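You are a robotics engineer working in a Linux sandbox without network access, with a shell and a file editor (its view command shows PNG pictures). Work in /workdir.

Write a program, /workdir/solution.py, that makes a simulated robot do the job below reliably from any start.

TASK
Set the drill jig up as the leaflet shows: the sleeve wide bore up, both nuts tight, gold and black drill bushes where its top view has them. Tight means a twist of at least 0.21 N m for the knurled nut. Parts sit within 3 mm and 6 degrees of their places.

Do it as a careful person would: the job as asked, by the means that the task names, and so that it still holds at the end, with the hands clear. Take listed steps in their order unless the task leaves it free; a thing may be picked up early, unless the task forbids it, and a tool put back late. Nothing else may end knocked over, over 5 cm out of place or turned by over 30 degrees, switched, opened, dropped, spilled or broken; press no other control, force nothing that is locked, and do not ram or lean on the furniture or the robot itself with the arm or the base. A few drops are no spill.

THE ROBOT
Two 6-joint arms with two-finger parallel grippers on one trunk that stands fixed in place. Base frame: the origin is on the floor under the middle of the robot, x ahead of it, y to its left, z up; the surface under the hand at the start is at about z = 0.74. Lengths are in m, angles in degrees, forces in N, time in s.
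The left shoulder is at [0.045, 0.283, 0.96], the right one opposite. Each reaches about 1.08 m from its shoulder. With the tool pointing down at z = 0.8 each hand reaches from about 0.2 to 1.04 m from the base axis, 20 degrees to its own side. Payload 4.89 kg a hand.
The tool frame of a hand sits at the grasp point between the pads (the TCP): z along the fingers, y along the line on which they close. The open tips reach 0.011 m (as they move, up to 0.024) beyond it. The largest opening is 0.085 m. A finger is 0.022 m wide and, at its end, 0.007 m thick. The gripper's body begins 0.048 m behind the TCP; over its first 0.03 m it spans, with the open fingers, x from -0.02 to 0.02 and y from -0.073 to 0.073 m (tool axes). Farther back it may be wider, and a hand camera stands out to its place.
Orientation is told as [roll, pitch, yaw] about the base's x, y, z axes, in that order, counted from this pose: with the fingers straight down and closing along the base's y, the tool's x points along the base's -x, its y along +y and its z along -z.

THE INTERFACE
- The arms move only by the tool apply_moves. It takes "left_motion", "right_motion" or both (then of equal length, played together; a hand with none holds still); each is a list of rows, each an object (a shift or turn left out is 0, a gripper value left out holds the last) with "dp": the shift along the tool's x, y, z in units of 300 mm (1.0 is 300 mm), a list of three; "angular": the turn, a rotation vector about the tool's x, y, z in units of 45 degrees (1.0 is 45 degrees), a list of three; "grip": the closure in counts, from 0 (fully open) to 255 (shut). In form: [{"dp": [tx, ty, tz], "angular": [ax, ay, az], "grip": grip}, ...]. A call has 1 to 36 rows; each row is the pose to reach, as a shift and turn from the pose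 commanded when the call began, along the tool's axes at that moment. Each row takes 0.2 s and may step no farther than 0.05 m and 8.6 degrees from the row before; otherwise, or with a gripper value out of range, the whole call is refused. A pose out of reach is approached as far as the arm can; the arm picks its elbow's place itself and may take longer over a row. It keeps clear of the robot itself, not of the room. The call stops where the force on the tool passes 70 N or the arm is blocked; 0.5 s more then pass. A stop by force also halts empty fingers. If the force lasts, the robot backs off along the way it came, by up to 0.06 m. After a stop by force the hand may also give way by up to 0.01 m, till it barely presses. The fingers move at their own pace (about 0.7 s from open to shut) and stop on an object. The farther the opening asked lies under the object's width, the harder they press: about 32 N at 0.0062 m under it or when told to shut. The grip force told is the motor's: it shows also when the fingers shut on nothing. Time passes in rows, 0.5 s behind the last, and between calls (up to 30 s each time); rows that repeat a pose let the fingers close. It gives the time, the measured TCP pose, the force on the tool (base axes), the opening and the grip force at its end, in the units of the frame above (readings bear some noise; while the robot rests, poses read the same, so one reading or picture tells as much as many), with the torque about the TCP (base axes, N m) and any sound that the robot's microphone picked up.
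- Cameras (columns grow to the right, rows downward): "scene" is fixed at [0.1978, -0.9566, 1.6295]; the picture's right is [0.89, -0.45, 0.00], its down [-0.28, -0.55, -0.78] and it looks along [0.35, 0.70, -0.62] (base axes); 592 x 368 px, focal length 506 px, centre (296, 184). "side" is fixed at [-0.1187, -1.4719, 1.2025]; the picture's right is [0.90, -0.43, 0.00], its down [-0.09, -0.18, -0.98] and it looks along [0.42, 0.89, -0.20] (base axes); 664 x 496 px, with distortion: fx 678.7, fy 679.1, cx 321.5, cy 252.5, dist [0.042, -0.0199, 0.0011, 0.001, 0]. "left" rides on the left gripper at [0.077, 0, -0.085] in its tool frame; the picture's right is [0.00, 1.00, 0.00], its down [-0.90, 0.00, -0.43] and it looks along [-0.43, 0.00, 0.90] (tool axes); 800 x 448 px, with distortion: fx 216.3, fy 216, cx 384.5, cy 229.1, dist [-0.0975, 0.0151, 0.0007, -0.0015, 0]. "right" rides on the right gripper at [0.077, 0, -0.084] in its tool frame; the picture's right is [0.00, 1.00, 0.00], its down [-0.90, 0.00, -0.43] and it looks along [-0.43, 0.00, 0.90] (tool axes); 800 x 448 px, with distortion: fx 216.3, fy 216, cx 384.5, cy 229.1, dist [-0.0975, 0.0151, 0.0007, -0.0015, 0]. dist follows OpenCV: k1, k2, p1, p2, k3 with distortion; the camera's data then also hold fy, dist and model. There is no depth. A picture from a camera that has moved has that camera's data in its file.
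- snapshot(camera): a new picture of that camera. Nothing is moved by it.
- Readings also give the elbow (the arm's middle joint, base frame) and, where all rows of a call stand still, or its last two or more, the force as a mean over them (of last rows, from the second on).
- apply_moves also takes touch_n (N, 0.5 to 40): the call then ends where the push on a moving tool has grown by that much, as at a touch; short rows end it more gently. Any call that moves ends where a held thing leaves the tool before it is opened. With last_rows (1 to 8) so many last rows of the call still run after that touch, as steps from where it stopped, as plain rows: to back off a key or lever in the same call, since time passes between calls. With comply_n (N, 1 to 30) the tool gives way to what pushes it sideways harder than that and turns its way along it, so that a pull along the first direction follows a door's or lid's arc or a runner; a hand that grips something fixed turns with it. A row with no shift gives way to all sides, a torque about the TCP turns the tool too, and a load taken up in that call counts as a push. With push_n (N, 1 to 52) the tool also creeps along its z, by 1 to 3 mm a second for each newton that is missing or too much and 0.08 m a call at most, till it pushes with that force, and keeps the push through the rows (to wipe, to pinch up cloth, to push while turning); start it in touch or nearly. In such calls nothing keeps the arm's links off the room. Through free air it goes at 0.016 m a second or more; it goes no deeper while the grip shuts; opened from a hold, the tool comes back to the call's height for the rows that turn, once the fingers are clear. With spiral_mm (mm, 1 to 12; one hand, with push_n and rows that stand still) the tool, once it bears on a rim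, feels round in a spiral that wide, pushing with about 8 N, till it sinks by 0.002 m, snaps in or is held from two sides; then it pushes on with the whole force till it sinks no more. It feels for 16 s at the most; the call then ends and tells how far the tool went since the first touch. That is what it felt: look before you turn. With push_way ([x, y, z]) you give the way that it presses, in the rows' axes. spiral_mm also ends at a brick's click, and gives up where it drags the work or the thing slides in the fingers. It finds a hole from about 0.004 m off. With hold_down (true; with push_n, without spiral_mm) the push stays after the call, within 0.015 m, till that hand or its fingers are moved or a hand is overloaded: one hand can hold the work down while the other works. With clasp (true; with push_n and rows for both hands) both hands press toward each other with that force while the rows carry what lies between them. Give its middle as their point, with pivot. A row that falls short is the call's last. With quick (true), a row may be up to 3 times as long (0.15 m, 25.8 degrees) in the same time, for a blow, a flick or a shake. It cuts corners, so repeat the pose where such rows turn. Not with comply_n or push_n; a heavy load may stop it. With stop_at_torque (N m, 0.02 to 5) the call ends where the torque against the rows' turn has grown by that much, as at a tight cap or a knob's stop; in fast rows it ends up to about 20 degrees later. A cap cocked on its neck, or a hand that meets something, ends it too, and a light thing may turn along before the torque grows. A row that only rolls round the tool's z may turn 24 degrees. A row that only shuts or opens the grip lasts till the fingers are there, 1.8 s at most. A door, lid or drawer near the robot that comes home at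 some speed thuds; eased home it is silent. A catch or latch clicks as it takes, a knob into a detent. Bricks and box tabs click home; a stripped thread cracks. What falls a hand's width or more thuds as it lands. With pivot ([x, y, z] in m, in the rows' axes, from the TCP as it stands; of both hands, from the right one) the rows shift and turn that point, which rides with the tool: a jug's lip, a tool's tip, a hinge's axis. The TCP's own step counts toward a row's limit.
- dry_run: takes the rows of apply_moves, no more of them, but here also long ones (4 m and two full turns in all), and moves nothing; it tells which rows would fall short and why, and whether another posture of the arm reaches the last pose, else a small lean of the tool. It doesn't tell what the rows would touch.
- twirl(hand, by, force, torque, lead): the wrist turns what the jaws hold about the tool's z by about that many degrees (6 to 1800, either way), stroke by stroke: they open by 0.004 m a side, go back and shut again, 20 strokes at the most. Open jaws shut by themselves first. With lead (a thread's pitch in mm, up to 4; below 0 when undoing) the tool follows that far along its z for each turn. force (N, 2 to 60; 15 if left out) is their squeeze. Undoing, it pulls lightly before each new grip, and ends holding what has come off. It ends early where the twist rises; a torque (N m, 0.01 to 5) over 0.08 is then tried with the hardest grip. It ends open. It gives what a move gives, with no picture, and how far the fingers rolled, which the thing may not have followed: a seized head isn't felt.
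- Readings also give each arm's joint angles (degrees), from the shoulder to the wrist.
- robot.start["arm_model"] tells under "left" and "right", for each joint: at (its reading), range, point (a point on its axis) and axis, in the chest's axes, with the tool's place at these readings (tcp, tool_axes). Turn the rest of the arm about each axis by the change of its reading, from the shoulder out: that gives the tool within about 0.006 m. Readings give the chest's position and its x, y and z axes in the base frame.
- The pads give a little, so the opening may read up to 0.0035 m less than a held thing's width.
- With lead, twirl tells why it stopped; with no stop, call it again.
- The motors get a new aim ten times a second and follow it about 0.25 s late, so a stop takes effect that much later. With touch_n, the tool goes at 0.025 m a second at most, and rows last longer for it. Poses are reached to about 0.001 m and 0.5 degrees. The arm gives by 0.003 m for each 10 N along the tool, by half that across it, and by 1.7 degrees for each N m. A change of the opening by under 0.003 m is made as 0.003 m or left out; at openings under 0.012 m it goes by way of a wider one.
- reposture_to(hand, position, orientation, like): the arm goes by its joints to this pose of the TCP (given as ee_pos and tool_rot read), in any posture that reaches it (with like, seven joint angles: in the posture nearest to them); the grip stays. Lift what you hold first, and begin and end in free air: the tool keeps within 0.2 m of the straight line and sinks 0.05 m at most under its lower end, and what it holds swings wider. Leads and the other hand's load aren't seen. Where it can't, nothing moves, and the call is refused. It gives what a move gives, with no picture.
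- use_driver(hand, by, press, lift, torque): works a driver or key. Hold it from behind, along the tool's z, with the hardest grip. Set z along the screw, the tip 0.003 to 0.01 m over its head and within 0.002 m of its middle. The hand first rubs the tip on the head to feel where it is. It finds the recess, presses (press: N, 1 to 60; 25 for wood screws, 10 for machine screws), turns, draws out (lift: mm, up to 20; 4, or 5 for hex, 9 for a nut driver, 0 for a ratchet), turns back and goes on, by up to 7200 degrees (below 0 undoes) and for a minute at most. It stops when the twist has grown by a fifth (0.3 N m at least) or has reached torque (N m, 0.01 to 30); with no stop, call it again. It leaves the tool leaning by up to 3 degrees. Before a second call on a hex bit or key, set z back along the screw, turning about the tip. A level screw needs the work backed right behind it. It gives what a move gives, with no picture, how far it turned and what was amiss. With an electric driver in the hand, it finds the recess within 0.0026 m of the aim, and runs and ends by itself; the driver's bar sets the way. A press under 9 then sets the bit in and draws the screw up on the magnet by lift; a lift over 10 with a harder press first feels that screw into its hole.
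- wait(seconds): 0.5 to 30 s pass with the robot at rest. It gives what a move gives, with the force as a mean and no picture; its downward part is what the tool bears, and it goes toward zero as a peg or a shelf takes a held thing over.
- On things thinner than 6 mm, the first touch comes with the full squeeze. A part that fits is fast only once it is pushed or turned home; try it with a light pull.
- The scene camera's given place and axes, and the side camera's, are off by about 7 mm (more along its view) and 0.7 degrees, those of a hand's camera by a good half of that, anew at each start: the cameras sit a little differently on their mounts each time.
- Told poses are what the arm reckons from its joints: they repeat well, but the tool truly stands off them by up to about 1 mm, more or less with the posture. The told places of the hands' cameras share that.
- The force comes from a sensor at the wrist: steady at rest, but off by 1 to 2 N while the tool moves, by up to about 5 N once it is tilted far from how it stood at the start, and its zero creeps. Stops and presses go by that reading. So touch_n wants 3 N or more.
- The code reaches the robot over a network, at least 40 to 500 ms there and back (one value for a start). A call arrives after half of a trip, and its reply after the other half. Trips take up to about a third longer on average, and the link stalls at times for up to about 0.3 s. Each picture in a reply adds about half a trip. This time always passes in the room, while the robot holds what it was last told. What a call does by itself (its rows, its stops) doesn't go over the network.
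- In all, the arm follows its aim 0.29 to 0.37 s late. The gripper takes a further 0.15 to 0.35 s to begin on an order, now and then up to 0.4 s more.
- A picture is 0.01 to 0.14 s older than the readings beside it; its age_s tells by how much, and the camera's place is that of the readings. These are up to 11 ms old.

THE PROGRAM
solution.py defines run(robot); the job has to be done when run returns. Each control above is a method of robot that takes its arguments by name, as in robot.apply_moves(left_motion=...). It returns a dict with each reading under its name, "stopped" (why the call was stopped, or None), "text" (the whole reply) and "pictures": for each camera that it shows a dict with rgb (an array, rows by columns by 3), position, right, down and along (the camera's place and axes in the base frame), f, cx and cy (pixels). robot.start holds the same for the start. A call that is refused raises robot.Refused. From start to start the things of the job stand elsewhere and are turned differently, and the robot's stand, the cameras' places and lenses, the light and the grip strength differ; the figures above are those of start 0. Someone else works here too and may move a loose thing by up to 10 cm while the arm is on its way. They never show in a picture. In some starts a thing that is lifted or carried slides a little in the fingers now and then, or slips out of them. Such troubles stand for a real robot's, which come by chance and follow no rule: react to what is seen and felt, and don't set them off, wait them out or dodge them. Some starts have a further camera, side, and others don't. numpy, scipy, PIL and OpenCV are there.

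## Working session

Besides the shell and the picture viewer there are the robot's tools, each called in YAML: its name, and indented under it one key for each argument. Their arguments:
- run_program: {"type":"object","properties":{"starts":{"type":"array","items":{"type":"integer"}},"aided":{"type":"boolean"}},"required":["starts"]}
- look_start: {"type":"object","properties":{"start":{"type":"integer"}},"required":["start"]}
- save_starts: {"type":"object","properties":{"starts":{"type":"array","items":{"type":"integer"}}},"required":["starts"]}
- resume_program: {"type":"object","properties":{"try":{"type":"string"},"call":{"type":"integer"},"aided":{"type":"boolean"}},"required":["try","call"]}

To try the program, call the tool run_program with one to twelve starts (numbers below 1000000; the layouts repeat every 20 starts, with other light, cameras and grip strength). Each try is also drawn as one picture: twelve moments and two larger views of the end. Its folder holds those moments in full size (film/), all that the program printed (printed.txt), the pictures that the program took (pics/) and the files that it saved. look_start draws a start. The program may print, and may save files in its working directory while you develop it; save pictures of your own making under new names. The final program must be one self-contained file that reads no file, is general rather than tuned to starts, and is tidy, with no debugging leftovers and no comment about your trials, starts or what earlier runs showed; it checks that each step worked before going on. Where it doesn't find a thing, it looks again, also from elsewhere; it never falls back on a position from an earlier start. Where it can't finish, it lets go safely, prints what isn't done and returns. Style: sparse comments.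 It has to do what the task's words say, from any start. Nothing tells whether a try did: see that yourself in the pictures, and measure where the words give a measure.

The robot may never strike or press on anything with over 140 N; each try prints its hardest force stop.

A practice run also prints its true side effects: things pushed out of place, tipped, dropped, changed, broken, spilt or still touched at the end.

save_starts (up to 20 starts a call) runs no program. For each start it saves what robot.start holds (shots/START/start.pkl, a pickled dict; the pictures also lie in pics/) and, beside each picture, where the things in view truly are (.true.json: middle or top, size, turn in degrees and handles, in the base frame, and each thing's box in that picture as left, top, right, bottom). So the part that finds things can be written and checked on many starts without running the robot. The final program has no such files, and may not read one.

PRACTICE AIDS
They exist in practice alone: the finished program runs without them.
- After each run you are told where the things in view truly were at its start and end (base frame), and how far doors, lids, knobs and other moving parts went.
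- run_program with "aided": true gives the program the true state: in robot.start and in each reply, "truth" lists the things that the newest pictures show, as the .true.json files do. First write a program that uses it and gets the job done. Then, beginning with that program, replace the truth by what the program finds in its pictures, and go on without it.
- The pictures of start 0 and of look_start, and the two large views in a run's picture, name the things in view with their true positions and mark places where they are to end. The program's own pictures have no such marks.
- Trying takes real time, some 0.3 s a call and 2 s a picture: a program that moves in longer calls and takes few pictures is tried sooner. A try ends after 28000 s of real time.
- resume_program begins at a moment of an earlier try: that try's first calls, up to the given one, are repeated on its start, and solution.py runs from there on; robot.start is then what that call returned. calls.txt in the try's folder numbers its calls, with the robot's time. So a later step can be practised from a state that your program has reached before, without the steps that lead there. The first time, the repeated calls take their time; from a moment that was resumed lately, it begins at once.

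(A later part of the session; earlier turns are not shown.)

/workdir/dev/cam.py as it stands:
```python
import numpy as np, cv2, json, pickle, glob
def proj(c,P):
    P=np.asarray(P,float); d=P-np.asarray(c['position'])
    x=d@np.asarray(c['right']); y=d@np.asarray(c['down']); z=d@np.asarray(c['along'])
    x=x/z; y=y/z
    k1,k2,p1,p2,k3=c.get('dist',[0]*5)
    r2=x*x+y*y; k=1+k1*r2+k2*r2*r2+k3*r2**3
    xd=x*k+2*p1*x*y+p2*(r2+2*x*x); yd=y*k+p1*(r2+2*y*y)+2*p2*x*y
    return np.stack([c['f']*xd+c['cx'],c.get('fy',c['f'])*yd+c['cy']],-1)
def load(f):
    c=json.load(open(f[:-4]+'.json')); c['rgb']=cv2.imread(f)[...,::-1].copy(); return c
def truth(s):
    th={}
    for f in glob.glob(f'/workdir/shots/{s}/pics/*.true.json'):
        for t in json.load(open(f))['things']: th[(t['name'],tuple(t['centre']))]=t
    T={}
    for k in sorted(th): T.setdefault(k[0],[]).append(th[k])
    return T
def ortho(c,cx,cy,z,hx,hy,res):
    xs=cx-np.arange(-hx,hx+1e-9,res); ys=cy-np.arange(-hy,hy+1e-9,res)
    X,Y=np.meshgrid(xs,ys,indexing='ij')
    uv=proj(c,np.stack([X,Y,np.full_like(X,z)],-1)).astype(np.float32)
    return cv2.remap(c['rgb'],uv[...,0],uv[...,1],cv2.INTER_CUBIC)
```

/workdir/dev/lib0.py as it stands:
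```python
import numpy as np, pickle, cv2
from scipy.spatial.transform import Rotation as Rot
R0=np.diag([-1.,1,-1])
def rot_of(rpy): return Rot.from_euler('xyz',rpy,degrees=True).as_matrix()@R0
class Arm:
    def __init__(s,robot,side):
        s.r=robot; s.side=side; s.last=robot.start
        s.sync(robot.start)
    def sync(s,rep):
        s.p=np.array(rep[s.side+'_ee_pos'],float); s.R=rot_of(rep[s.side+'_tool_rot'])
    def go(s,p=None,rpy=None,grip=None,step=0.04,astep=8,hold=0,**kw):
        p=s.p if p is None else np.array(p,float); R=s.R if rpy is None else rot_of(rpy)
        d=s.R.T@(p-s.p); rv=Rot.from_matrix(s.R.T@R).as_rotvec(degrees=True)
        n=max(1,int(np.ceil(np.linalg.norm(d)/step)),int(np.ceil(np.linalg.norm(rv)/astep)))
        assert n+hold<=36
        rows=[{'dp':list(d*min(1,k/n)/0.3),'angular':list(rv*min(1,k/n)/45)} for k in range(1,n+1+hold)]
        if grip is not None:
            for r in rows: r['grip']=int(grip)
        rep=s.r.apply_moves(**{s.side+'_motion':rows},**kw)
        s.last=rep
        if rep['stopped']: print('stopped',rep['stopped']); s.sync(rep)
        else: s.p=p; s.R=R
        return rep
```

View /workdir/dev/m.png

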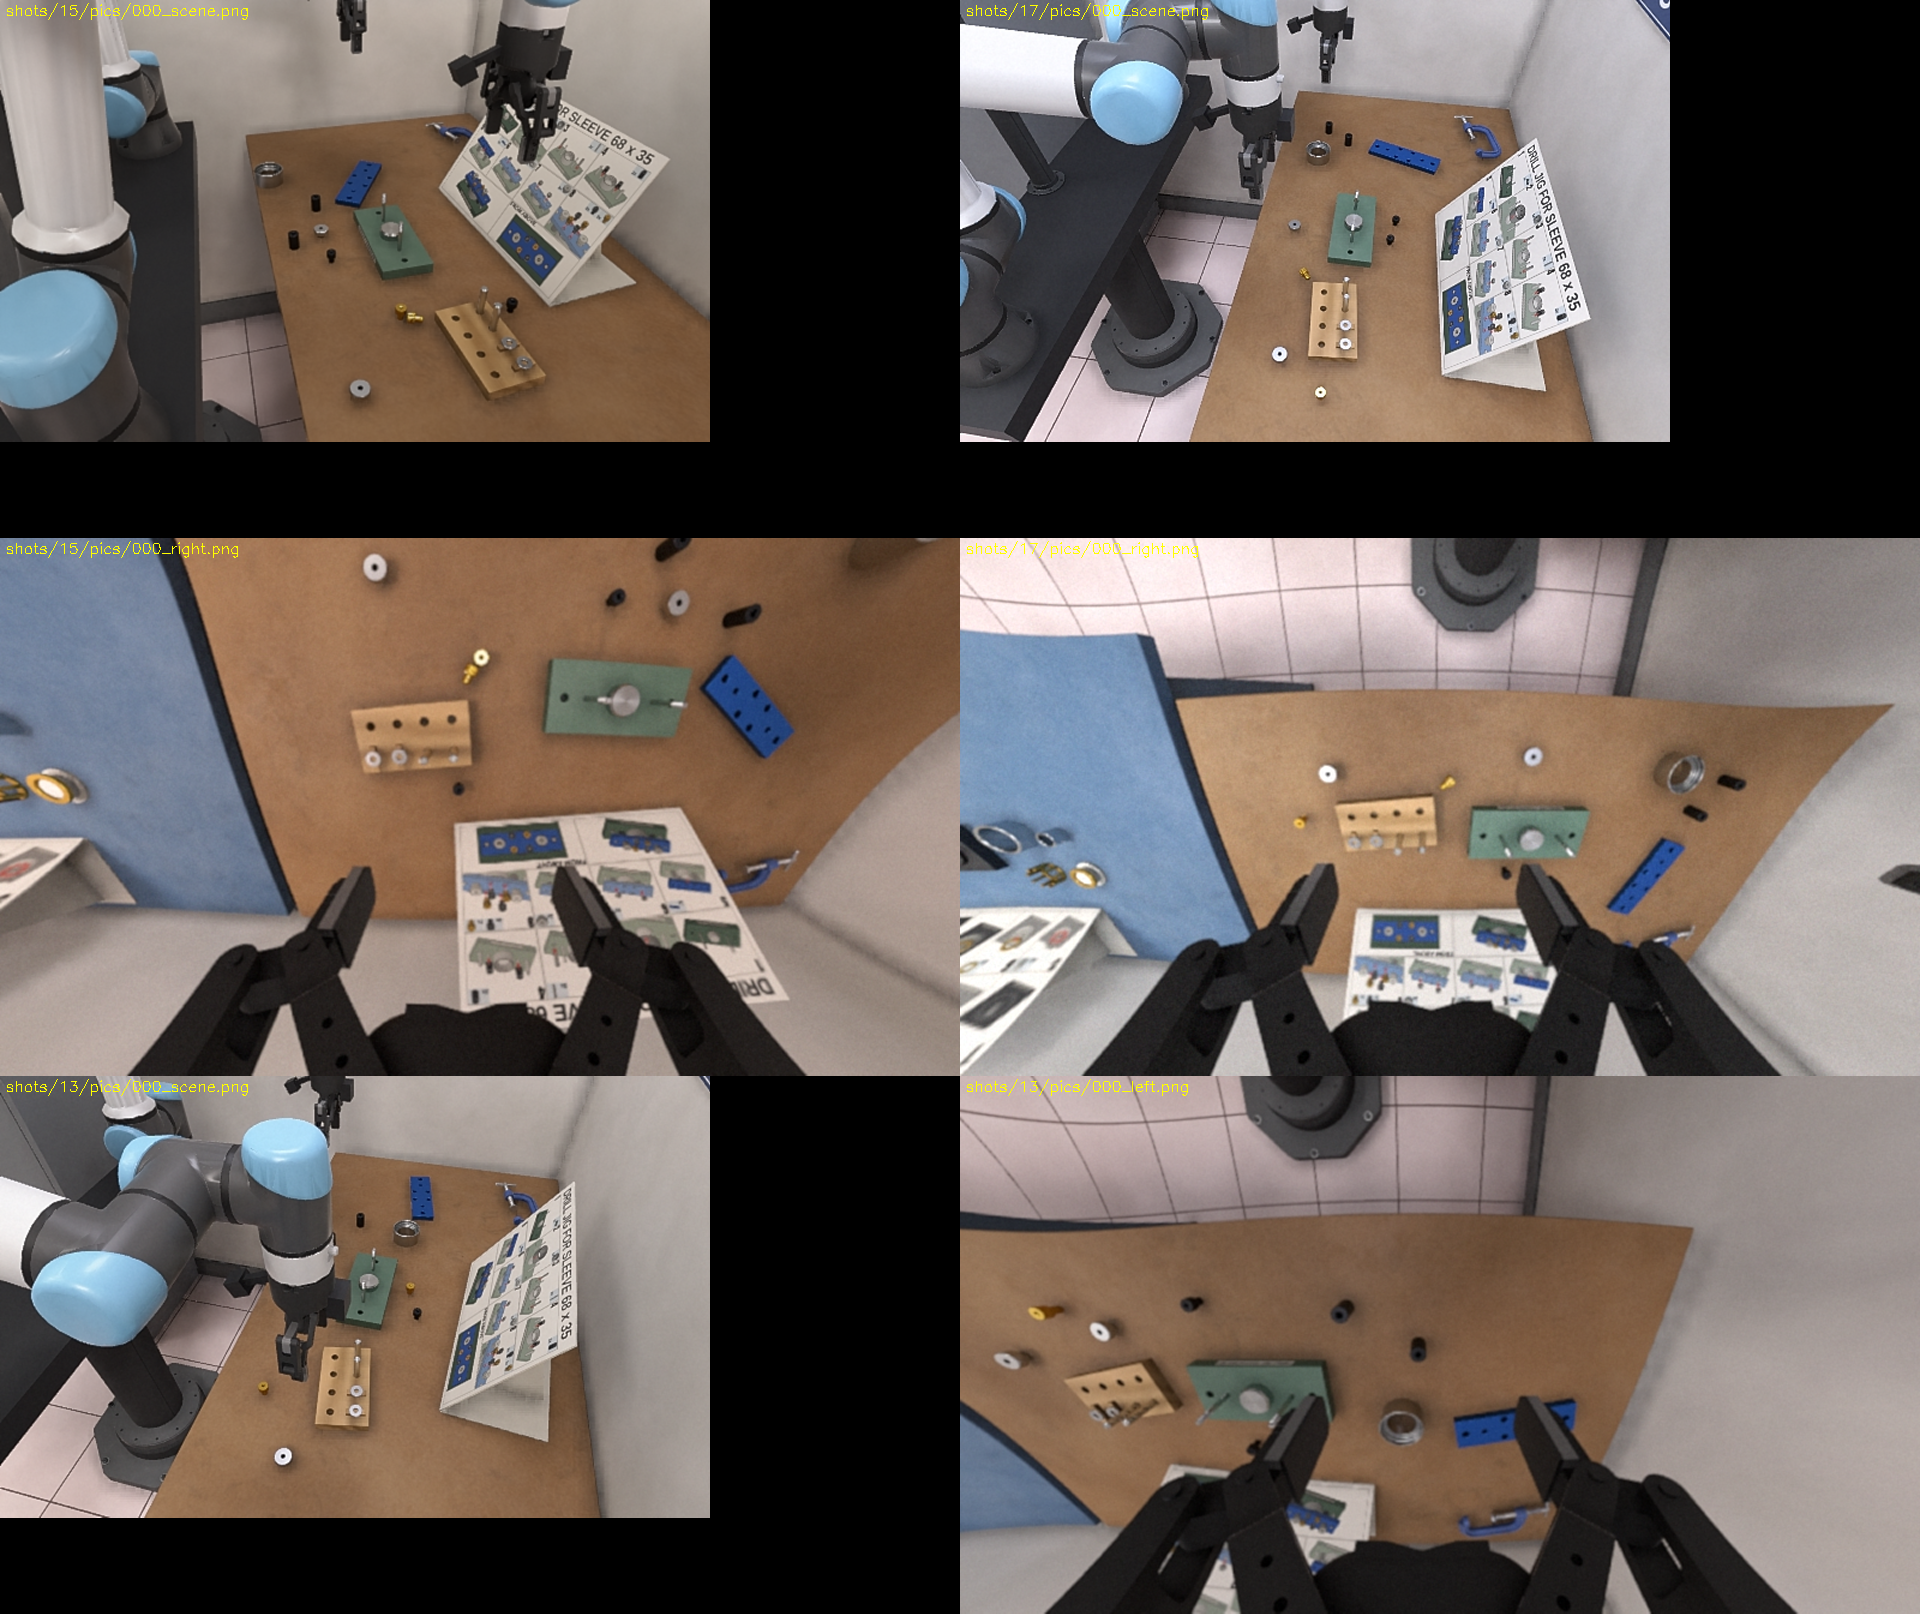

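```bash
cd /workdir; cat dev/lib0.py > solution.py; cat >> solution.py <<'E'
def run(robot):
    T={}
    for t in robot.start['truth']:
        T.setdefault(t['name'],[]).append(t)
    b=np.array(T['drill jig base'][0]['centre'])
    R=Arm(robot,'right'); L=Arm(robot,'left')
    log=[]
    def snap(A,tag=''):
        r=robot.snapshot(camera=A.side); log.append((tag,{k:v for k,v in r.items()}))
        return r
    def err(A,r): return np.round((np.array(r[A.side+'_ee_pos'])-A.p)*1e3,1), np.round(Rot.from_matrix(rot_of(r[A.side+'_tool_rot'])@A.R.T).as_rotvec(degrees=True),2)
    def view(A,c,z,rpy,back=0.0,tag=''):
        Rm=rot_of(rpy); p=np.array([c[0],c[1],z])-Rm[:,0]*back
        r=A.go(p,rpy); e0=err(A,r)
        r=robot.wait(seconds=0.5); e1=err(A,r)
        r=snap(A,tag); print(tag,rpy,e0,e1,err(A,r),r[A.side+'_force'])
    L.go([0.28,0.32,1.15])
    print(L.last['text'])
    for yaw in (0,-45,-90,45,90):
        view(R,b,0.88,[0,0,yaw],0.04,'base')
    view(R,b,0.95,[0,0,0],0.0,'base')
    view(R,b,0.86,[0,25,0],0.0,'base')
    view(R,b-[0.07,0,0],0.80,[0,-20,0],0.0,'base')
    R.go([b[0]-0.07,b[1],0.9],[0,0,0])
    h=np.array(T['jig parts holder'][0]['centre'])
    for yaw in (0,-90,90):
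        view(R,h,0.87,[0,0,yaw],0.04,'holder')
    view(R,h,0.9,[0,0,0],0.04,'holder')
    view(R,h-[0.08,0.03,0],0.80,[0,-20,0],0.0,'holder')
    R.go([0.55,-0.2,0.95],[0,0,0])
    # the left hand looks at the right one
    R.go([0.55,-0.15,0.98],[0,0,0])
    L.go([0.5,0.15,1.0],[0,0,0])
    L.go([0.55,0.10,1.0],[0,-60,-90]); snap(L,'hand'); print(L.last['text'])
    for g in (0,60,120,160,190,210,230,255):
        r=R.go(grip=g); print(g,r['right_width'],r['right_grasp_force'],r['t'])
        if g in (190,255): snap(L,'hand'); snap(R,'own')
    R.go(rpy=[0,0,90])
    for g in (255,190,120,60,0):
        r=R.go(grip=g); print(g,r['right_width'],r['right_grasp_force'],r['t']); snap(L,'hand'); snap(R,'own')
    R.go([0.3,-0.4,1.15],[0,0,0])
    L.go([0.55,0.15,1.0],[0,0,0])
    for yaw in (0,-45,-90,45,90):
        view(L,b,0.88,[0,0,yaw],0.04,'base')
    p=T['jig plate'][0]['centre']
    for yaw in (90,0,-90):
        view(L,p,0.84,[0,0,yaw],0.04,'plate')
    for n in ('undrilled steel sleeve','spacer'):
        for yaw in (0,-90):
            view(L,T[n][0]['centre'],0.82,[0,0,yaw],0.06,n)
    pickle.dump(log,open('log.pkl','wb'))
E
```

```text
(no output)
```

run_program:
  starts: [0]
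  aided: true

```text
start 0: the program crashed; ended at 6 s after 4 calls; force stops 0; side effects: none; picture: runs/003_start0/film.png
truly, at the start (base frame, m): undrilled steel sleeve middle [0.671, 0.143, 0.757], turned 25.0 degrees; jig plate middle [0.765, 0.269, 0.747], turned -173.0 degrees; guide pillar middle [0.659, -0.23, 0.779], turned -96.0 degrees; spacer middle [0.516, 0.262, 0.757], turned 165.0 degrees; thick washer middle [0.651, -0.311, 0.77], turned -96.0 degrees; guide pillar middle [0.655, -0.269, 0.779], turned -96.0 degrees; spacer middle [0.579, 0.179, 0.757], turned -149.0 degrees; thick washer middle [0.647, -0.351, 0.77], turned -96.0 degrees; drill bush middle [0.759, -0.097, 0.753], turned -36.0 degrees; drill bush middle [0.766, -0.338, 0.753], turned 105.0 degrees; drill bush middle [0.451, -0.323, 0.753], turned -36.0 degrees; drill bush middle [0.552, -0.166, 0.753], turned 8.0 degrees; knurled nut middle [0.73, -0.184, 0.75], turned 51.0 degrees; knurled nut middle [0.771, 0.004, 0.75], turned -140.0 degrees; jig parts holder middle [0.63, -0.287, 0.754], turned -96.0 degrees; drill jig base middle [0.637, -0.04, 0.784], turned -90.0 degrees
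truly, at the end (base frame, m): undrilled steel sleeve middle [0.671, 0.143, 0.757], turned 25.0 degrees; jig plate middle [0.765, 0.269, 0.747], turned -173.0 degrees; guide pillar middle [0.659, -0.23, 0.779], turned -96.0 degrees; spacer middle [0.516, 0.262, 0.757], turned 165.0 degrees; thick washer middle [0.651, -0.311, 0.77], turned -96.0 degrees; guide pillar middle [0.655, -0.269, 0.779], turned -96.0 degrees; spacer middle [0.579, 0.179, 0.757], turned -149.0 degrees; thick washer middle [0.647, -0.351, 0.77], turned -96.0 degrees; drill bush middle [0.759, -0.097, 0.753], turned -36.0 degrees; drill bush middle [0.766, -0.338, 0.753], turned 105.0 degrees; drill bush middle [0.451, -0.323, 0.753], turned -36.0 degrees; drill bush middle [0.552, -0.166, 0.753], turned 8.0 degrees; knurled nut middle [0.73, -0.184, 0.75], turned 51.0 degrees; knurled nut middle [0.771, 0.004, 0.75], turned -140.0 degrees; drill jig base middle [0.637, -0.04, 0.784], turned -90.0 degrees; leaflet middle [0.926, -0.02, 0.873], turned -89.0 degrees
t: 2.2
left_ee_pos: [0.2802, 0.3198, 1.1496]
left_tool_rot: [-0.1, -0.2, 0.0]
left_force: [0.6, 0.8, -1.3]
left_torque: [-0.11, 0.1, 0.0]
left_width: 0.0851
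left_grasp_force: 0.1
left_joint angles: [-9.3, -40.6, 0.0, 114.5, 74.1, 89.9, -9.4]
left_elbow: [-0.2121, 0.3682, 1.283]
right_ee_pos: [0.5699, -0.2126, 1.0179]
right_tool_rot: [0.0, 0.0, 0.0]
right_force: [0.1, 0.6, -0.2]
right_torque: [-0.1, 0.01, 0.01]
right_width: 0.0851
right_grasp_force: 0.0
right_joint angles: [8.0, 8.2, 0.0, 99.7, 107.9, 90.0, 8.1]
right_elbow: [0.1191, -0.405, 1.381]
left joints allow a turn about the tool's z of: [160.0, -180.0]
chest position: [0.0002, 0.0, 0.9601]
chest axes: [[1.0, 0.0001, -0.0001], [-0.0001, 1.0, 0.0], [0.0001, 0.0, 1.0]]
Traceback (most recent call last):
  File "solution.py", line 43, in run
    view(R,b,0.88,[0,0,yaw],0.04,'base')
    ~~~~^^^^^^^^^^^^^^^^^^^^^^^^^^^^^^^^
  File "solution.py", line 39, in view
    r=snap(A,tag); print(tag,rpy,e0,e1,err(A,r),r[A.side+'_force'])
                                       ~~~^^^^^
  File "solution.py", line 34, in err
    def err(A,r): return np.round((np.array(r[A.side+'_ee_pos'])-A.p)*1e3,1), np.round(Rot.from_matrix(rot_of(r[A.side+'_tool_rot'])@A.R.T).as_rotvec(degrees=True),2)
                                            ~^^^^^^^^^^^^^^^^^^
KeyError: 'right_ee_pos'
```

```bash
cd /workdir; ls runs; D=$(ls -d runs/* | tail -1); ls $D; cat $D/printed.txt | sed 's/array//g'
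```

```text
002_start0
003_start0
calls.txt
film
film.png
pics
printed.txt
solution.py
t: 2.2
left_ee_pos: [0.2802, 0.3198, 1.1496]
left_tool_rot: [-0.1, -0.2, 0.0]
left_force: [0.6, 0.8, -1.3]
left_torque: [-0.11, 0.1, 0.0]
left_width: 0.0851
left_grasp_force: 0.1
left_joint angles: [-9.3, -40.6, 0.0, 114.5, 74.1, 89.9, -9.4]
left_elbow: [-0.2121, 0.3682, 1.283]
right_ee_pos: [0.5699, -0.2126, 1.0179]
right_tool_rot: [0.0, 0.0, 0.0]
right_force: [0.1, 0.6, -0.2]
right_torque: [-0.1, 0.01, 0.01]
right_width: 0.0851
right_grasp_force: 0.0
right_joint angles: [8.0, 8.2, 0.0, 99.7, 107.9, 90.0, 8.1]
right_elbow: [0.1191, -0.405, 1.381]
left joints allow a turn about the tool's z of: [160.0, -180.0]
chest position: [0.0002, 0.0, 0.9601]
chest axes: [[1.0, 0.0001, -0.0001], [-0.0001, 1.0, 0.0], [0.0001, 0.0, 1.0]]
Traceback (most recent call last):
  File "solution.py", line 43, in run
    view(R,b,0.88,[0,0,yaw],0.04,'base')
    ~~~~^^^^^^^^^^^^^^^^^^^^^^^^^^^^^^^^
  File "solution.py", line 39, in view
    r=snap(A,tag); print(tag,rpy,e0,e1,err(A,r),r[A.side+'_force'])
                                       ~~~^^^^^
  File "solution.py", line 34, in err
    def err(A,r): return np.round((np.(r[A.side+'_ee_pos'])-A.p)*1e3,1), np.round(Rot.from_matrix(rot_of(r[A.side+'_tool_rot'])@A.R.T).as_rotvec(degrees=True),2)
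                                            ~^^^^^^^^^^^^^^^^^^
KeyError: 'right_ee_pos'
```

```bash
cd /workdir; sed -i "s/r=snap(A,tag); print(tag,rpy,e0,e1,err(A,r),r\[A.side+'_force'\])/q=snap(A,tag); log[-1][1]['rep']=r; print(tag,rpy,e0,e1,r[A.side+'_force'],list(q))/; s/L.go(\[0.28,0.32,1.15\])/L.go([0.36,0.32,1.15])/" solution.py
```

```text
(no output)
```

run_program:
  starts: [0]
  aided: true

```text
start 0: the program ran to its end; ended at 156 s after 112 calls; force stops 0; side effects: none; picture: runs/004_start0/film.png
truly, at the start (base frame, m): undrilled steel sleeve middle [0.671, 0.143, 0.757], turned 25.0 degrees; jig plate middle [0.765, 0.269, 0.747], turned -173.0 degrees; guide pillar middle [0.659, -0.23, 0.779], turned -96.0 degrees; spacer middle [0.516, 0.262, 0.757], turned 165.0 degrees; thick washer middle [0.651, -0.311, 0.77], turned -96.0 degrees; guide pillar middle [0.655, -0.269, 0.779], turned -96.0 degrees; spacer middle [0.579, 0.179, 0.757], turned -149.0 degrees; thick washer middle [0.647, -0.351, 0.77], turned -96.0 degrees; drill bush middle [0.759, -0.097, 0.753], turned -36.0 degrees; drill bush middle [0.766, -0.338, 0.753], turned 105.0 degrees; drill bush middle [0.451, -0.323, 0.753], turned -36.0 degrees; drill bush middle [0.552, -0.166, 0.753], turned 8.0 degrees; knurled nut middle [0.73, -0.184, 0.75], turned 51.0 degrees; knurled nut middle [0.771, 0.004, 0.75], turned -140.0 degrees; jig parts holder middle [0.63, -0.287, 0.754], turned -96.0 degrees; drill jig base middle [0.637, -0.04, 0.784], turned -90.0 degrees
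truly, at the end (base frame, m): undrilled steel sleeve middle [0.671, 0.143, 0.757], turned 25.0 degrees; jig plate middle [0.765, 0.269, 0.747], turned -173.0 degrees; guide pillar middle [0.659, -0.23, 0.779], turned -96.0 degrees; spacer middle [0.516, 0.262, 0.757], turned 165.0 degrees; thick washer middle [0.651, -0.311, 0.77], turned -96.0 degrees; guide pillar middle [0.655, -0.269, 0.779], turned -96.0 degrees; spacer middle [0.579, 0.179, 0.757], turned -149.0 degrees; thick washer middle [0.647, -0.351, 0.77], turned -96.0 degrees; drill bush middle [0.759, -0.097, 0.753], turned -36.0 degrees; drill bush middle [0.766, -0.338, 0.753], turned 105.0 degrees; drill bush middle [0.451, -0.323, 0.753], turned -36.0 degrees; drill bush middle [0.552, -0.166, 0.753], turned 8.0 degrees; knurled nut middle [0.73, -0.184, 0.75], turned 51.0 degrees; knurled nut middle [0.771, 0.004, 0.75], turned -140.0 degrees; drill jig base middle [0.637, -0.04, 0.784], turned -90.0 degrees
152 0.1 77.8
230 0.0088 0.1 79.2
255 0.0 25.9 80.7
255 0.0 25.3 85.6
190 0.0221 0.1 87.8
120 0.0448 0.0 90.1
60 0.0648 0.1 92.3
0 0.0848 0.0 94.6
base [0, 0, 0] (array([-0.4, -0.7, -0.1]), array([ 0. ,  0.2, -0.1])) (array([-0.4, -0.2, -0.1]), array([-0.1,  0. , -0.1])) [0.1, 0.7, 0.2] ['stopped', 'text', 'taken', 'truth', 'pictures']
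base [0, 0, -45] (array([-0.3, -0.2,  0.2]), array([-0.07,  0.07,  0.  ])) (array([-0.2, -0.2,  0.1]), array([-0.07,  0.07,  0.2 ])) [-0.1, 1.0, -0.4] ['stopped', 'text', 'taken', 'truth', 'pictures']
base [0, 0, -90] (array([-0.4, -0.5,  0.1]), array([-0. ,  0.1, -0. ])) (array([-0.3, -0.1,  0. ]), array([-0. ,  0.1, -0. ])) [0.1, 0.6, -0.5] ['stopped', 'text', 'taken', 'truth', 'pictures']
base [0, 0, 45] (array([0.1, 0.1, 0. ]), array([-0.  ,  0.28,  0.2 ])) (array([ 0.1, -0.1,  0. ]), array([ 0.07,  0.21, -0.  ])) [-0.3, 0.2, -0.5] ['stopped', 'text', 'taken', 'truth', 'pictures']
base [0, 0, 90] (array([ 0.4,  0.1, -0.4]), array([-0.2, -0.1,  0.2])) (array([ 0.4,  0.1, -0.4]), array([-0.1, -0.1,  0. ])) [-0.1, -0.1, -0.2] ['stopped', 'text', 'taken', 'truth', 'pictures']
plate [0, 0, 90] (array([-0.1,  0.2, -0.1]), array([-0.2,  0. ,  0. ])) (array([0. , 0.2, 0.1]), array([-0.1, -0.1,  0. ])) [0.2, 0.3, 0.0] ['stopped', 'text', 'taken', 'truth', 'pictures']
plate [0, 0, 0] (array([ 0.2, -0.1,  0.1]), array([-0.1, -0.1, -0. ])) (array([ 0.1,  0.1, -0.2]), array([-0.1,  0. ,  0. ])) [-0.2, 0.8, -0.3] ['stopped', 'text', 'taken', 'truth', 'pictures']
plate [0, 0, -90] (array([0.6, 0. , 0.3]), array([-0.1, -0. ,  0.1])) (array([ 0. , -0.7,  0.4]), array([-0.1, -0. ,  0.1])) [0.1, 0.7, 0.2] ['stopped', 'text', 'taken', 'truth', 'pictures']
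undrilled steel sleeve [0, 0, 0] (array([ 0.3,  0.2, -0.2]), array([-0.1,  0.3, -0.1])) (array([0.2, 0.2, 0.1]), array([ 0. ,  0.2, -0.1])) [0.0, 0.7, -0.1] ['stopped', 'text', 'taken', 'truth', 'pictures']
undrilled steel sleeve [0, 0, -90] (array([ 0.2, -0.7,  0.2]), array([ 0.2, -0.2, -0. ])) (array([ 0.3, -0.7,  0.1]), array([ 0.2, -0.2,  0.1])) [-0.1, 0.7, -0.4] ['stopped', 'text', 'taken', 'truth', 'pictures']
spacer [0, 0, 0] (array([ 0.1, -0.2, -0.1]), array([-0.2,  0.2,  0.2])) (array([ 0.1, -0.2, -0.2]), array([-0.1,  0.2,  0.1])) [-0.1, 0.7, -0.9] ['stopped', 'text', 'taken', 'truth', 'pictures']
spacer [0, 0, -90] (array([-0.1,  0.2, -0.2]), array([ 0.1,  0. , -0. ])) (array([0., 0., 0.]), array([0.1, 0. , 0.1])) [0.1, 0.7, 0.0] ['stopped', 'text', 'taken', 'truth', 'pictures']
```

```bash
cd /workdir; D=$(ls -d runs/* | tail -1); ls $D; cat $D/printed.txt | sed 's/array//g' | tail -n +20
```

```text
calls.txt
film
film.png
log.pkl
pics
printed.txt
solution.py
chest axes: [[1.0, 0.0001, 0.0], [-0.0001, 1.0, -0.0001], [0.0, 0.0001, 1.0]]
base [0, 0, 0] (([ 0. ,  0.6, -0.2]), ([-0.2,  0.1,  0. ])) (([-0.1,  0.2, -0.1]), ([0., 0., 0.])) [0.2, -0.3, 0.5] ['stopped', 'text', 'taken', 'truth', 'pictures']
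base [0, 0, -45] (([ 0.3, -0. ,  0.3]), ([ 0.07, -0.21, -0.1 ])) (([0.3, 0.2, 0.3]), ([ 0.  , -0.14,  0.1 ])) [0.1, 0.3, 0.1] ['stopped', 'text', 'taken', 'truth', 'pictures']
base [0, 0, -90] (([0.2, 0.2, 0.3]), ([ 0.1, -0.2, -0. ])) (([ 0.2, -0.6,  0.4]), ([ 0.2,  0.1, -0.1])) [0.0, 0.2, -0.1] ['stopped', 'text', 'taken', 'truth', 'pictures']
base [0, 0, 45] (([-0.3,  0. ,  0.2]), ([-0.21,  0.21, -0.1 ])) (([-0.2, -0.1,  0.3]), ([-0.14,  0.14, -0.3 ])) [-0.5, 0.2, 0.2] ['stopped', 'text', 'taken', 'truth', 'pictures']
base [0, 0, 90] (([0. , 0.1, 0.1]), ([-0.2, -0.1,  0.1])) (([ 0.5, -0. ,  0.1]), ([-0.2,  0. ,  0. ])) [0.5, 0.4, 0.2] ['stopped', 'text', 'taken', 'truth', 'pictures']
base [0, 0, 0] (([0. , 0.1, 0.1]), ([ 0.1, -0.2, -0.1])) (([ 0. ,  0.1, -0.1]), ([ 0.1, -0.2,  0. ])) [-0.2, 0.1, -0.2] ['stopped', 'text', 'taken', 'truth', 'pictures']
base [0, 25, 0] (([ 0.2, -0.2,  0.2]), ([ 0.09, -0.1 ,  0.16])) (([-0.2, -0.3,  0.5]), ([ 0.09, -0.1 ,  0.16])) [-0.2, -0.6, -0.8] ['stopped', 'text', 'taken', 'truth', 'pictures']
base [0, -20, 0] (([ 0.1, -0.4,  0.4]), ([-0.19,  0.1 , -0.07])) (([ 0.1, -0.2,  0.1]), ([-0.19,  0.2 ,  0.03])) [-0.2, 1.0, 0.9] ['stopped', 'text', 'taken', 'truth', 'pictures']
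holder [0, 0, 0] (([ 0.1, -0.7,  0. ]), ([-0. ,  0.1,  0.1])) (([-0.2, -0.1,  0.1]), ([-0.1, -0.1,  0.1])) [0.2, 0.2, -0.3] ['stopped', 'text', 'taken', 'truth', 'pictures']
holder [0, 0, -90] (([-0.1, -0.1,  0.3]), ([ 0.2,  0.1, -0.1])) (([ 0. , -0. ,  0.2]), ([0.1, 0.2, 0. ])) [0.1, 0.8, -0.1] ['stopped', 'text', 'taken', 'truth', 'pictures']
holder [0, 0, 90] (([-0.4, -0.2,  0.1]), ([-0.2, -0.1,  0.1])) (([-0.3, -0.3,  0.2]), ([-0.2, -0.1,  0. ])) [-0.5, -0.3, 0.7] ['stopped', 'text', 'taken', 'truth', 'pictures']
holder [0, 0, 0] (([-0.6, -0.2,  0.2]), ([-0.2, -0. ,  0.1])) (([-0.7, -0.1,  0.2]), ([-0.2, -0. ,  0.2])) [0.2, 0.9, 0.5] ['stopped', 'text', 'taken', 'truth', 'pictures']
holder [0, -20, 0] (([-0.4, -0.1,  0.6]), ([-0. ,  0.1,  0.2])) (([-0.2, -0.1,  0.6]), ([-0.09,  0.3 ,  0.17])) [0.2, 1.4, 0.7] ['stopped', 'text', 'taken', 'truth', 'pictures']
t: 68.3
left_ee_pos: [0.5499, 0.0997, 0.9998]
left_tool_rot: [0.4, -60.4, -90.2]
left_force: [0.1, 5.6, -2.4]
left_torque: [-0.77, 0.06, -0.05]
left_width: 0.0851
left_grasp_force: 0.0
left_joint angles: [-2.8, 11.1, 0.0, 118.5, 124.8, 29.7, -95.6]
left_elbow: [0.1418, 0.4171, 1.3769]
right_ee_pos: [0.5496, -0.1497, 0.9801]
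right_tool_rot: [-0.2, 0.0, 0.1]
right_force: [-0.6, 0.4, 0.3]
right_torque: [-0.07, -0.09, 0.0]
right_width: 0.0851
right_grasp_force: 0.1
right_joint angles: [15.1, 11.3, 0.0, 102.0, 113.3, 90.2, 15.0]
right_elbow: [0.138, -0.3918, 1.3772]
left joints allow a turn about the tool's z of: [80.0, -270.0]
chest position: [0.0, 0.0, 0.9601]
chest axes: [[1.0, 0.0, 0.0001], [0.0, 1.0, 0.0], [-0.0001, 0.0, 1.0]]
0 0.0851 0.1 69.7
60 0.0653 0.0 71.3
120 0.0451 0.0 72.8
160 0.0323 0.0 74.2
190 0.0211 0.1 75.7
210 0.0152 0.1 77.8
230 0.0088 0.1 79.2
255 0.0 25.9 80.7
255 0.0 25.3 85.6
190 0.0221 0.1 87.8
120 0.0448 0.0 90.1
60 0.0648 0.1 92.3
0 0.0848 0.0 94.6
base [0, 0, 0] (([-0.4, -0.7, -0.1]), ([ 0. ,  0.2, -0.1])) (([-0.4, -0.2, -0.1]), ([-0.1,  0. , -0.1])) [0.1, 0.7, 0.2] ['stopped', 'text', 'taken', 'truth', 'pictures']
base [0, 0, -45] (([-0.3, -0.2,  0.2]), ([-0.07,  0.07,  0.  ])) (([-0.2, -0.2,  0.1]), ([-0.07,  0.07,  0.2 ])) [-0.1, 1.0, -0.4] ['stopped', 'text', 'taken', 'truth', 'pictures']
base [0, 0, -90] (([-0.4, -0.5,  0.1]), ([-0. ,  0.1, -0. ])) (([-0.3, -0.1,  0. ]), ([-0. ,  0.1, -0. ])) [0.1, 0.6, -0.5] ['stopped', 'text', 'taken', 'truth', 'pictures']
base [0, 0, 45] (([0.1, 0.1, 0. ]), ([-0.  ,  0.28,  0.2 ])) (([ 0.1, -0.1,  0. ]), ([ 0.07,  0.21, -0.  ])) [-0.3, 0.2, -0.5] ['stopped', 'text', 'taken', 'truth', 'pictures']
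base [0, 0, 90] (([ 0.4,  0.1, -0.4]), ([-0.2, -0.1,  0.2])) (([ 0.4,  0.1, -0.4]), ([-0.1, -0.1,  0. ])) [-0.1, -0.1, -0.2] ['stopped', 'text', 'taken', 'truth', 'pictures']
plate [0, 0, 90] (([-0.1,  0.2, -0.1]), ([-0.2,  0. ,  0. ])) (([0. , 0.2, 0.1]), ([-0.1, -0.1,  0. ])) [0.2, 0.3, 0.0] ['stopped', 'text', 'taken', 'truth', 'pictures']
plate [0, 0, 0] (([ 0.2, -0.1,  0.1]), ([-0.1, -0.1, -0. ])) (([ 0.1,  0.1, -0.2]), ([-0.1,  0. ,  0. ])) [-0.2, 0.8, -0.3] ['stopped', 'text', 'taken', 'truth', 'pictures']
plate [0, 0, -90] (([0.6, 0. , 0.3]), ([-0.1, -0. ,  0.1])) (([ 0. , -0.7,  0.4]), ([-0.1, -0. ,  0.1])) [0.1, 0.7, 0.2] ['stopped', 'text', 'taken', 'truth', 'pictures']
undrilled steel sleeve [0, 0, 0] (([ 0.3,  0.2, -0.2]), ([-0.1,  0.3, -0.1])) (([0.2, 0.2, 0.1]), ([ 0. ,  0.2, -0.1])) [0.0, 0.7, -0.1] ['stopped', 'text', 'taken', 'truth', 'pictures']
undrilled steel sleeve [0, 0, -90] (([ 0.2, -0.7,  0.2]), ([ 0.2, -0.2, -0. ])) (([ 0.3, -0.7,  0.1]), ([ 0.2, -0.2,  0.1])) [-0.1, 0.7, -0.4] ['stopped', 'text', 'taken', 'truth', 'pictures']
spacer [0, 0, 0] (([ 0.1, -0.2, -0.1]), ([-0.2,  0.2,  0.2])) (([ 0.1, -0.2, -0.2]), ([-0.1,  0.2,  0.1])) [-0.1, 0.7, -0.9] ['stopped', 'text', 'taken', 'truth', 'pictures']
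spacer [0, 0, -90] (([-0.1,  0.2, -0.2]), ([ 0.1,  0. , -0. ])) (([0., 0., 0.]), ([0.1, 0. , 0.1])) [0.1, 0.7, 0.0] ['stopped', 'text', 'taken', 'truth', 'pictures']
```

```bash
cd /workdir; cp runs/004_start0/log.pkl dev/log4.pkl; cd dev; cat > v3.py <<'E'
from cam import *
log=pickle.load(open('log4.pkl','rb'))
for i,(t,r) in enumerate(log):
    c=list(r['pictures'])[0]; print(i,t,c,r['taken'],r['pictures'][c]['position'],r['text'][:0])
print(log[0][1]['text'])
ims=[cv2.rotate(log[i][1]['pictures']['left']['rgb'],1)[130:448,200:620] for i in (13,16,18,20,24,26)]
W=np.vstack([np.hstack(ims[:3]),np.hstack(ims[3:])])
cv2.imwrite('m.png',cv2.resize(W[...,::-1],None,fx=1.5,fy=1.5))
E
python3 v3.py | cut -c1-150 | head -50
```

```text
0 base right  [ 0.5993 -0.0398  0.9648] 
1 base right  [ 0.6106 -0.0143  0.9648] 
2 base right  [ 0.6369 -0.004   0.9653] 
3 base right  [ 0.6103 -0.0658  0.965 ] 
4 base right  [ 0.6368 -0.0766  0.9649] 
5 base right  [ 0.5595 -0.04    1.0342] 
6 base right  [ 0.6024 -0.0407  0.9696] 
7 base right  [ 0.4659 -0.0399  0.8536] 
8 holder right  [ 0.5926 -0.2871  0.9546] 
9 holder right  [ 0.6297 -0.2504  0.9552] 
10 holder right  [ 0.6292 -0.3241  0.9551] 
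11 holder right  [ 0.5921 -0.2872  0.9848] 
12 holder right  [ 0.4486 -0.3173  0.8542] 
13 hand left  [0.5505 0.2116 0.9747] 
14 hand left  [0.5504 0.2115 0.9749] 
15 own right  [ 0.4725 -0.1498  1.0645] 
16 hand left  [0.5504 0.2116 0.9749] 
17 own right  [ 0.4725 -0.1498  1.0645] 
18 hand left  [0.5504 0.2115 0.9749] 
19 own right  [ 0.549  -0.2266  1.0645] 
20 hand left  [0.5504 0.2115 0.9749] 
21 own right  [ 0.549  -0.2266  1.0645] 
22 hand left  [0.5504 0.2115 0.9749] 
23 own right  [ 0.549  -0.2266  1.0645] 
24 hand left  [0.5504 0.2115 0.9749] 
25 own right  [ 0.549  -0.2266  1.0645] 
26 hand left  [0.5504 0.2115 0.9749] 
27 own right  [ 0.549  -0.2266  1.0645] 
28 base left  [ 0.6002 -0.0395  0.9643] 
29 base left  [ 0.6111 -0.014   0.9645] 
30 base left  [ 0.6374 -0.0031  0.9643] 
31 base left  [ 0.6119 -0.0661  0.9646] 
32 base left  [ 0.6374 -0.0766  0.9642] 
33 plate left  [0.7651 0.2325 0.9247] 
34 plate left  [0.7287 0.2693 0.9243] 
35 plate left  [0.7653 0.3054 0.9247] 
36 undrilled steel sleeve left  [0.6551 0.1434 0.9047] 
37 undrilled steel sleeve left  [0.6713 0.1588 0.9047] 
38 spacer left  [0.5    0.2619 0.9048] 
39 spacer left  [0.5159 0.279  0.9045] 
taken
```

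View /workdir/dev/m.png

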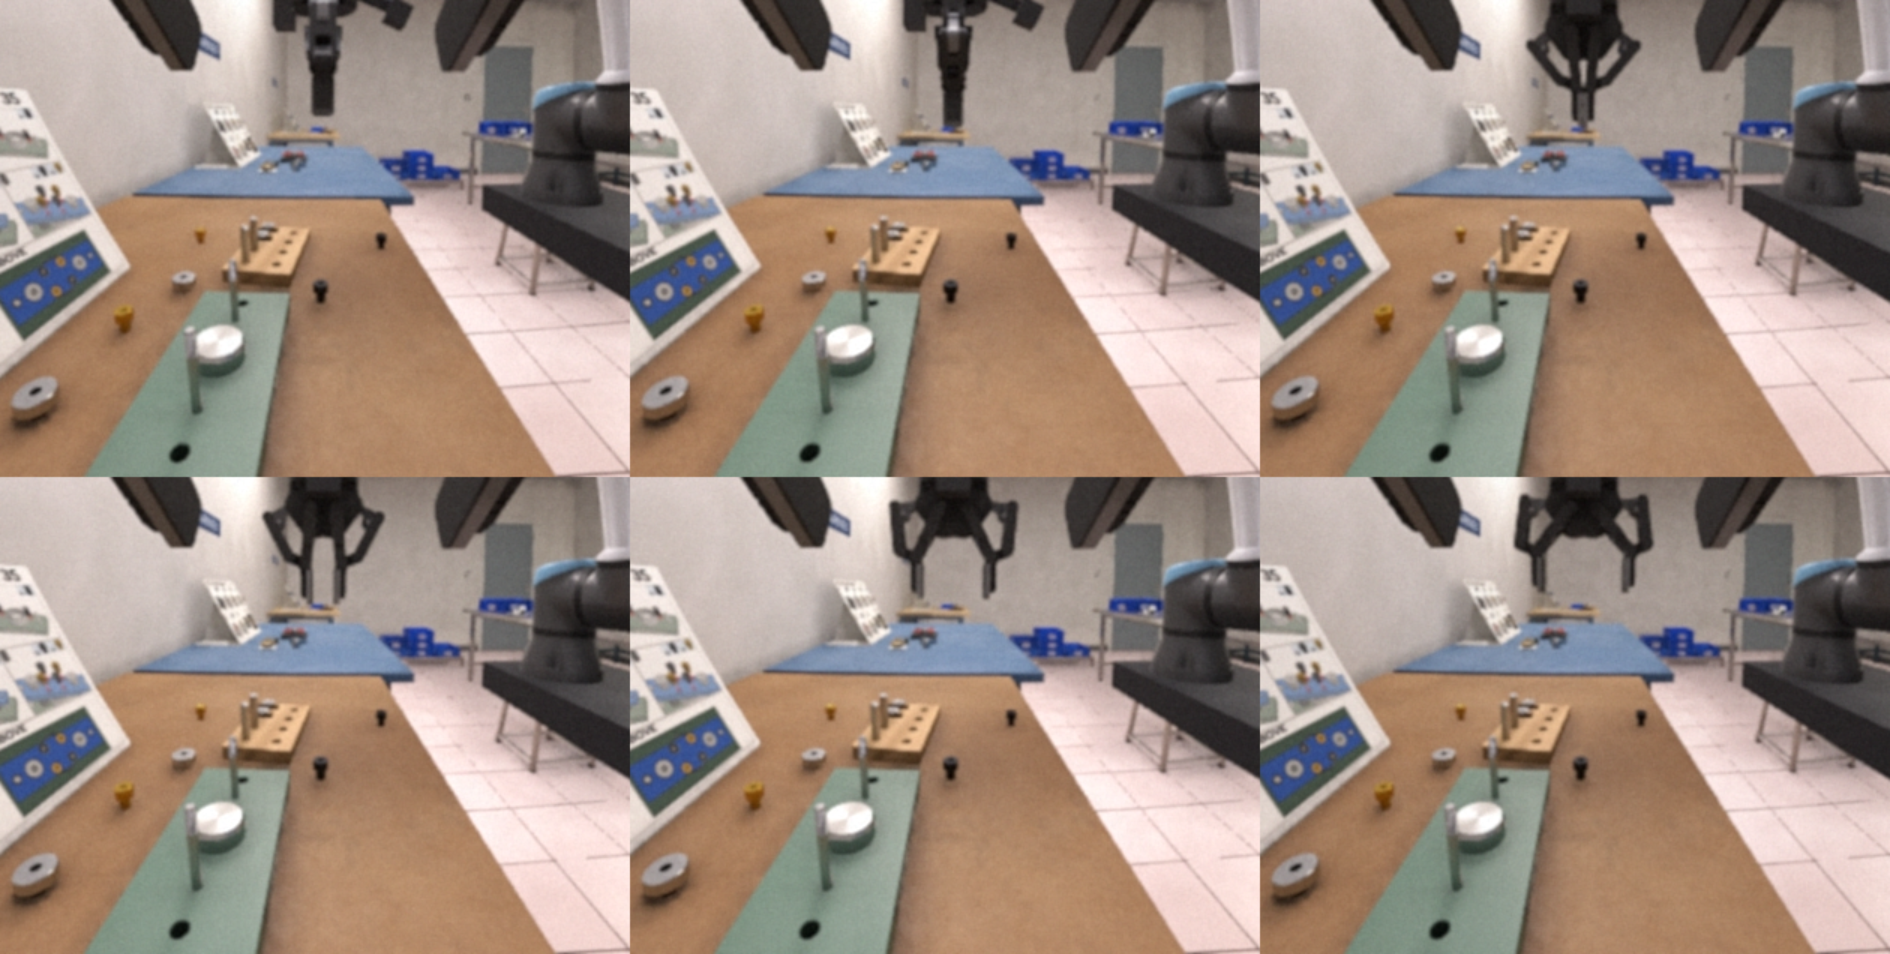

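```bash
cd /workdir/dev; cat > v4.py <<'E'
from cam import *
log=pickle.load(open('log4.pkl','rb'))
pic=lambda i:list(log[i][1]['pictures'].values())[0]
ims=[ortho(pic(i),0.637,-0.04,0.762,0.065,0.12,0.0004) for i in (0,1,2,4,28,30)]
ims+=[ortho(pic(i),0.63,-0.287,0.76,0.065,0.12,0.0004) for i in (8,9,10)]
ims+=[cv2.rotate(ortho(pic(i),0.765,0.269,0.754,0.12,0.065,0.0004),0) for i in (33,34,35)]
W=np.vstack([np.hstack(ims[i:i+3]) for i in range(0,12,3)])
cv2.imwrite('m.png',W[...,::-1])
ims=[cv2.resize(cv2.rotate(pic(i)['rgb'],1)[y:y+160,x:x+300],None,fx=3,fy=3,interpolation=cv2.INTER_CUBIC) for i,x,y in ((7,270,90),(12,230,100),(36,270,180),(38,270,180))]
W=np.vstack([np.hstack(ims[i:i+2]) for i in range(0,4,2)])
cv2.imwrite('m2.png',W[...,::-1])
E
python3 v4.py
```

```text
(no output)
```

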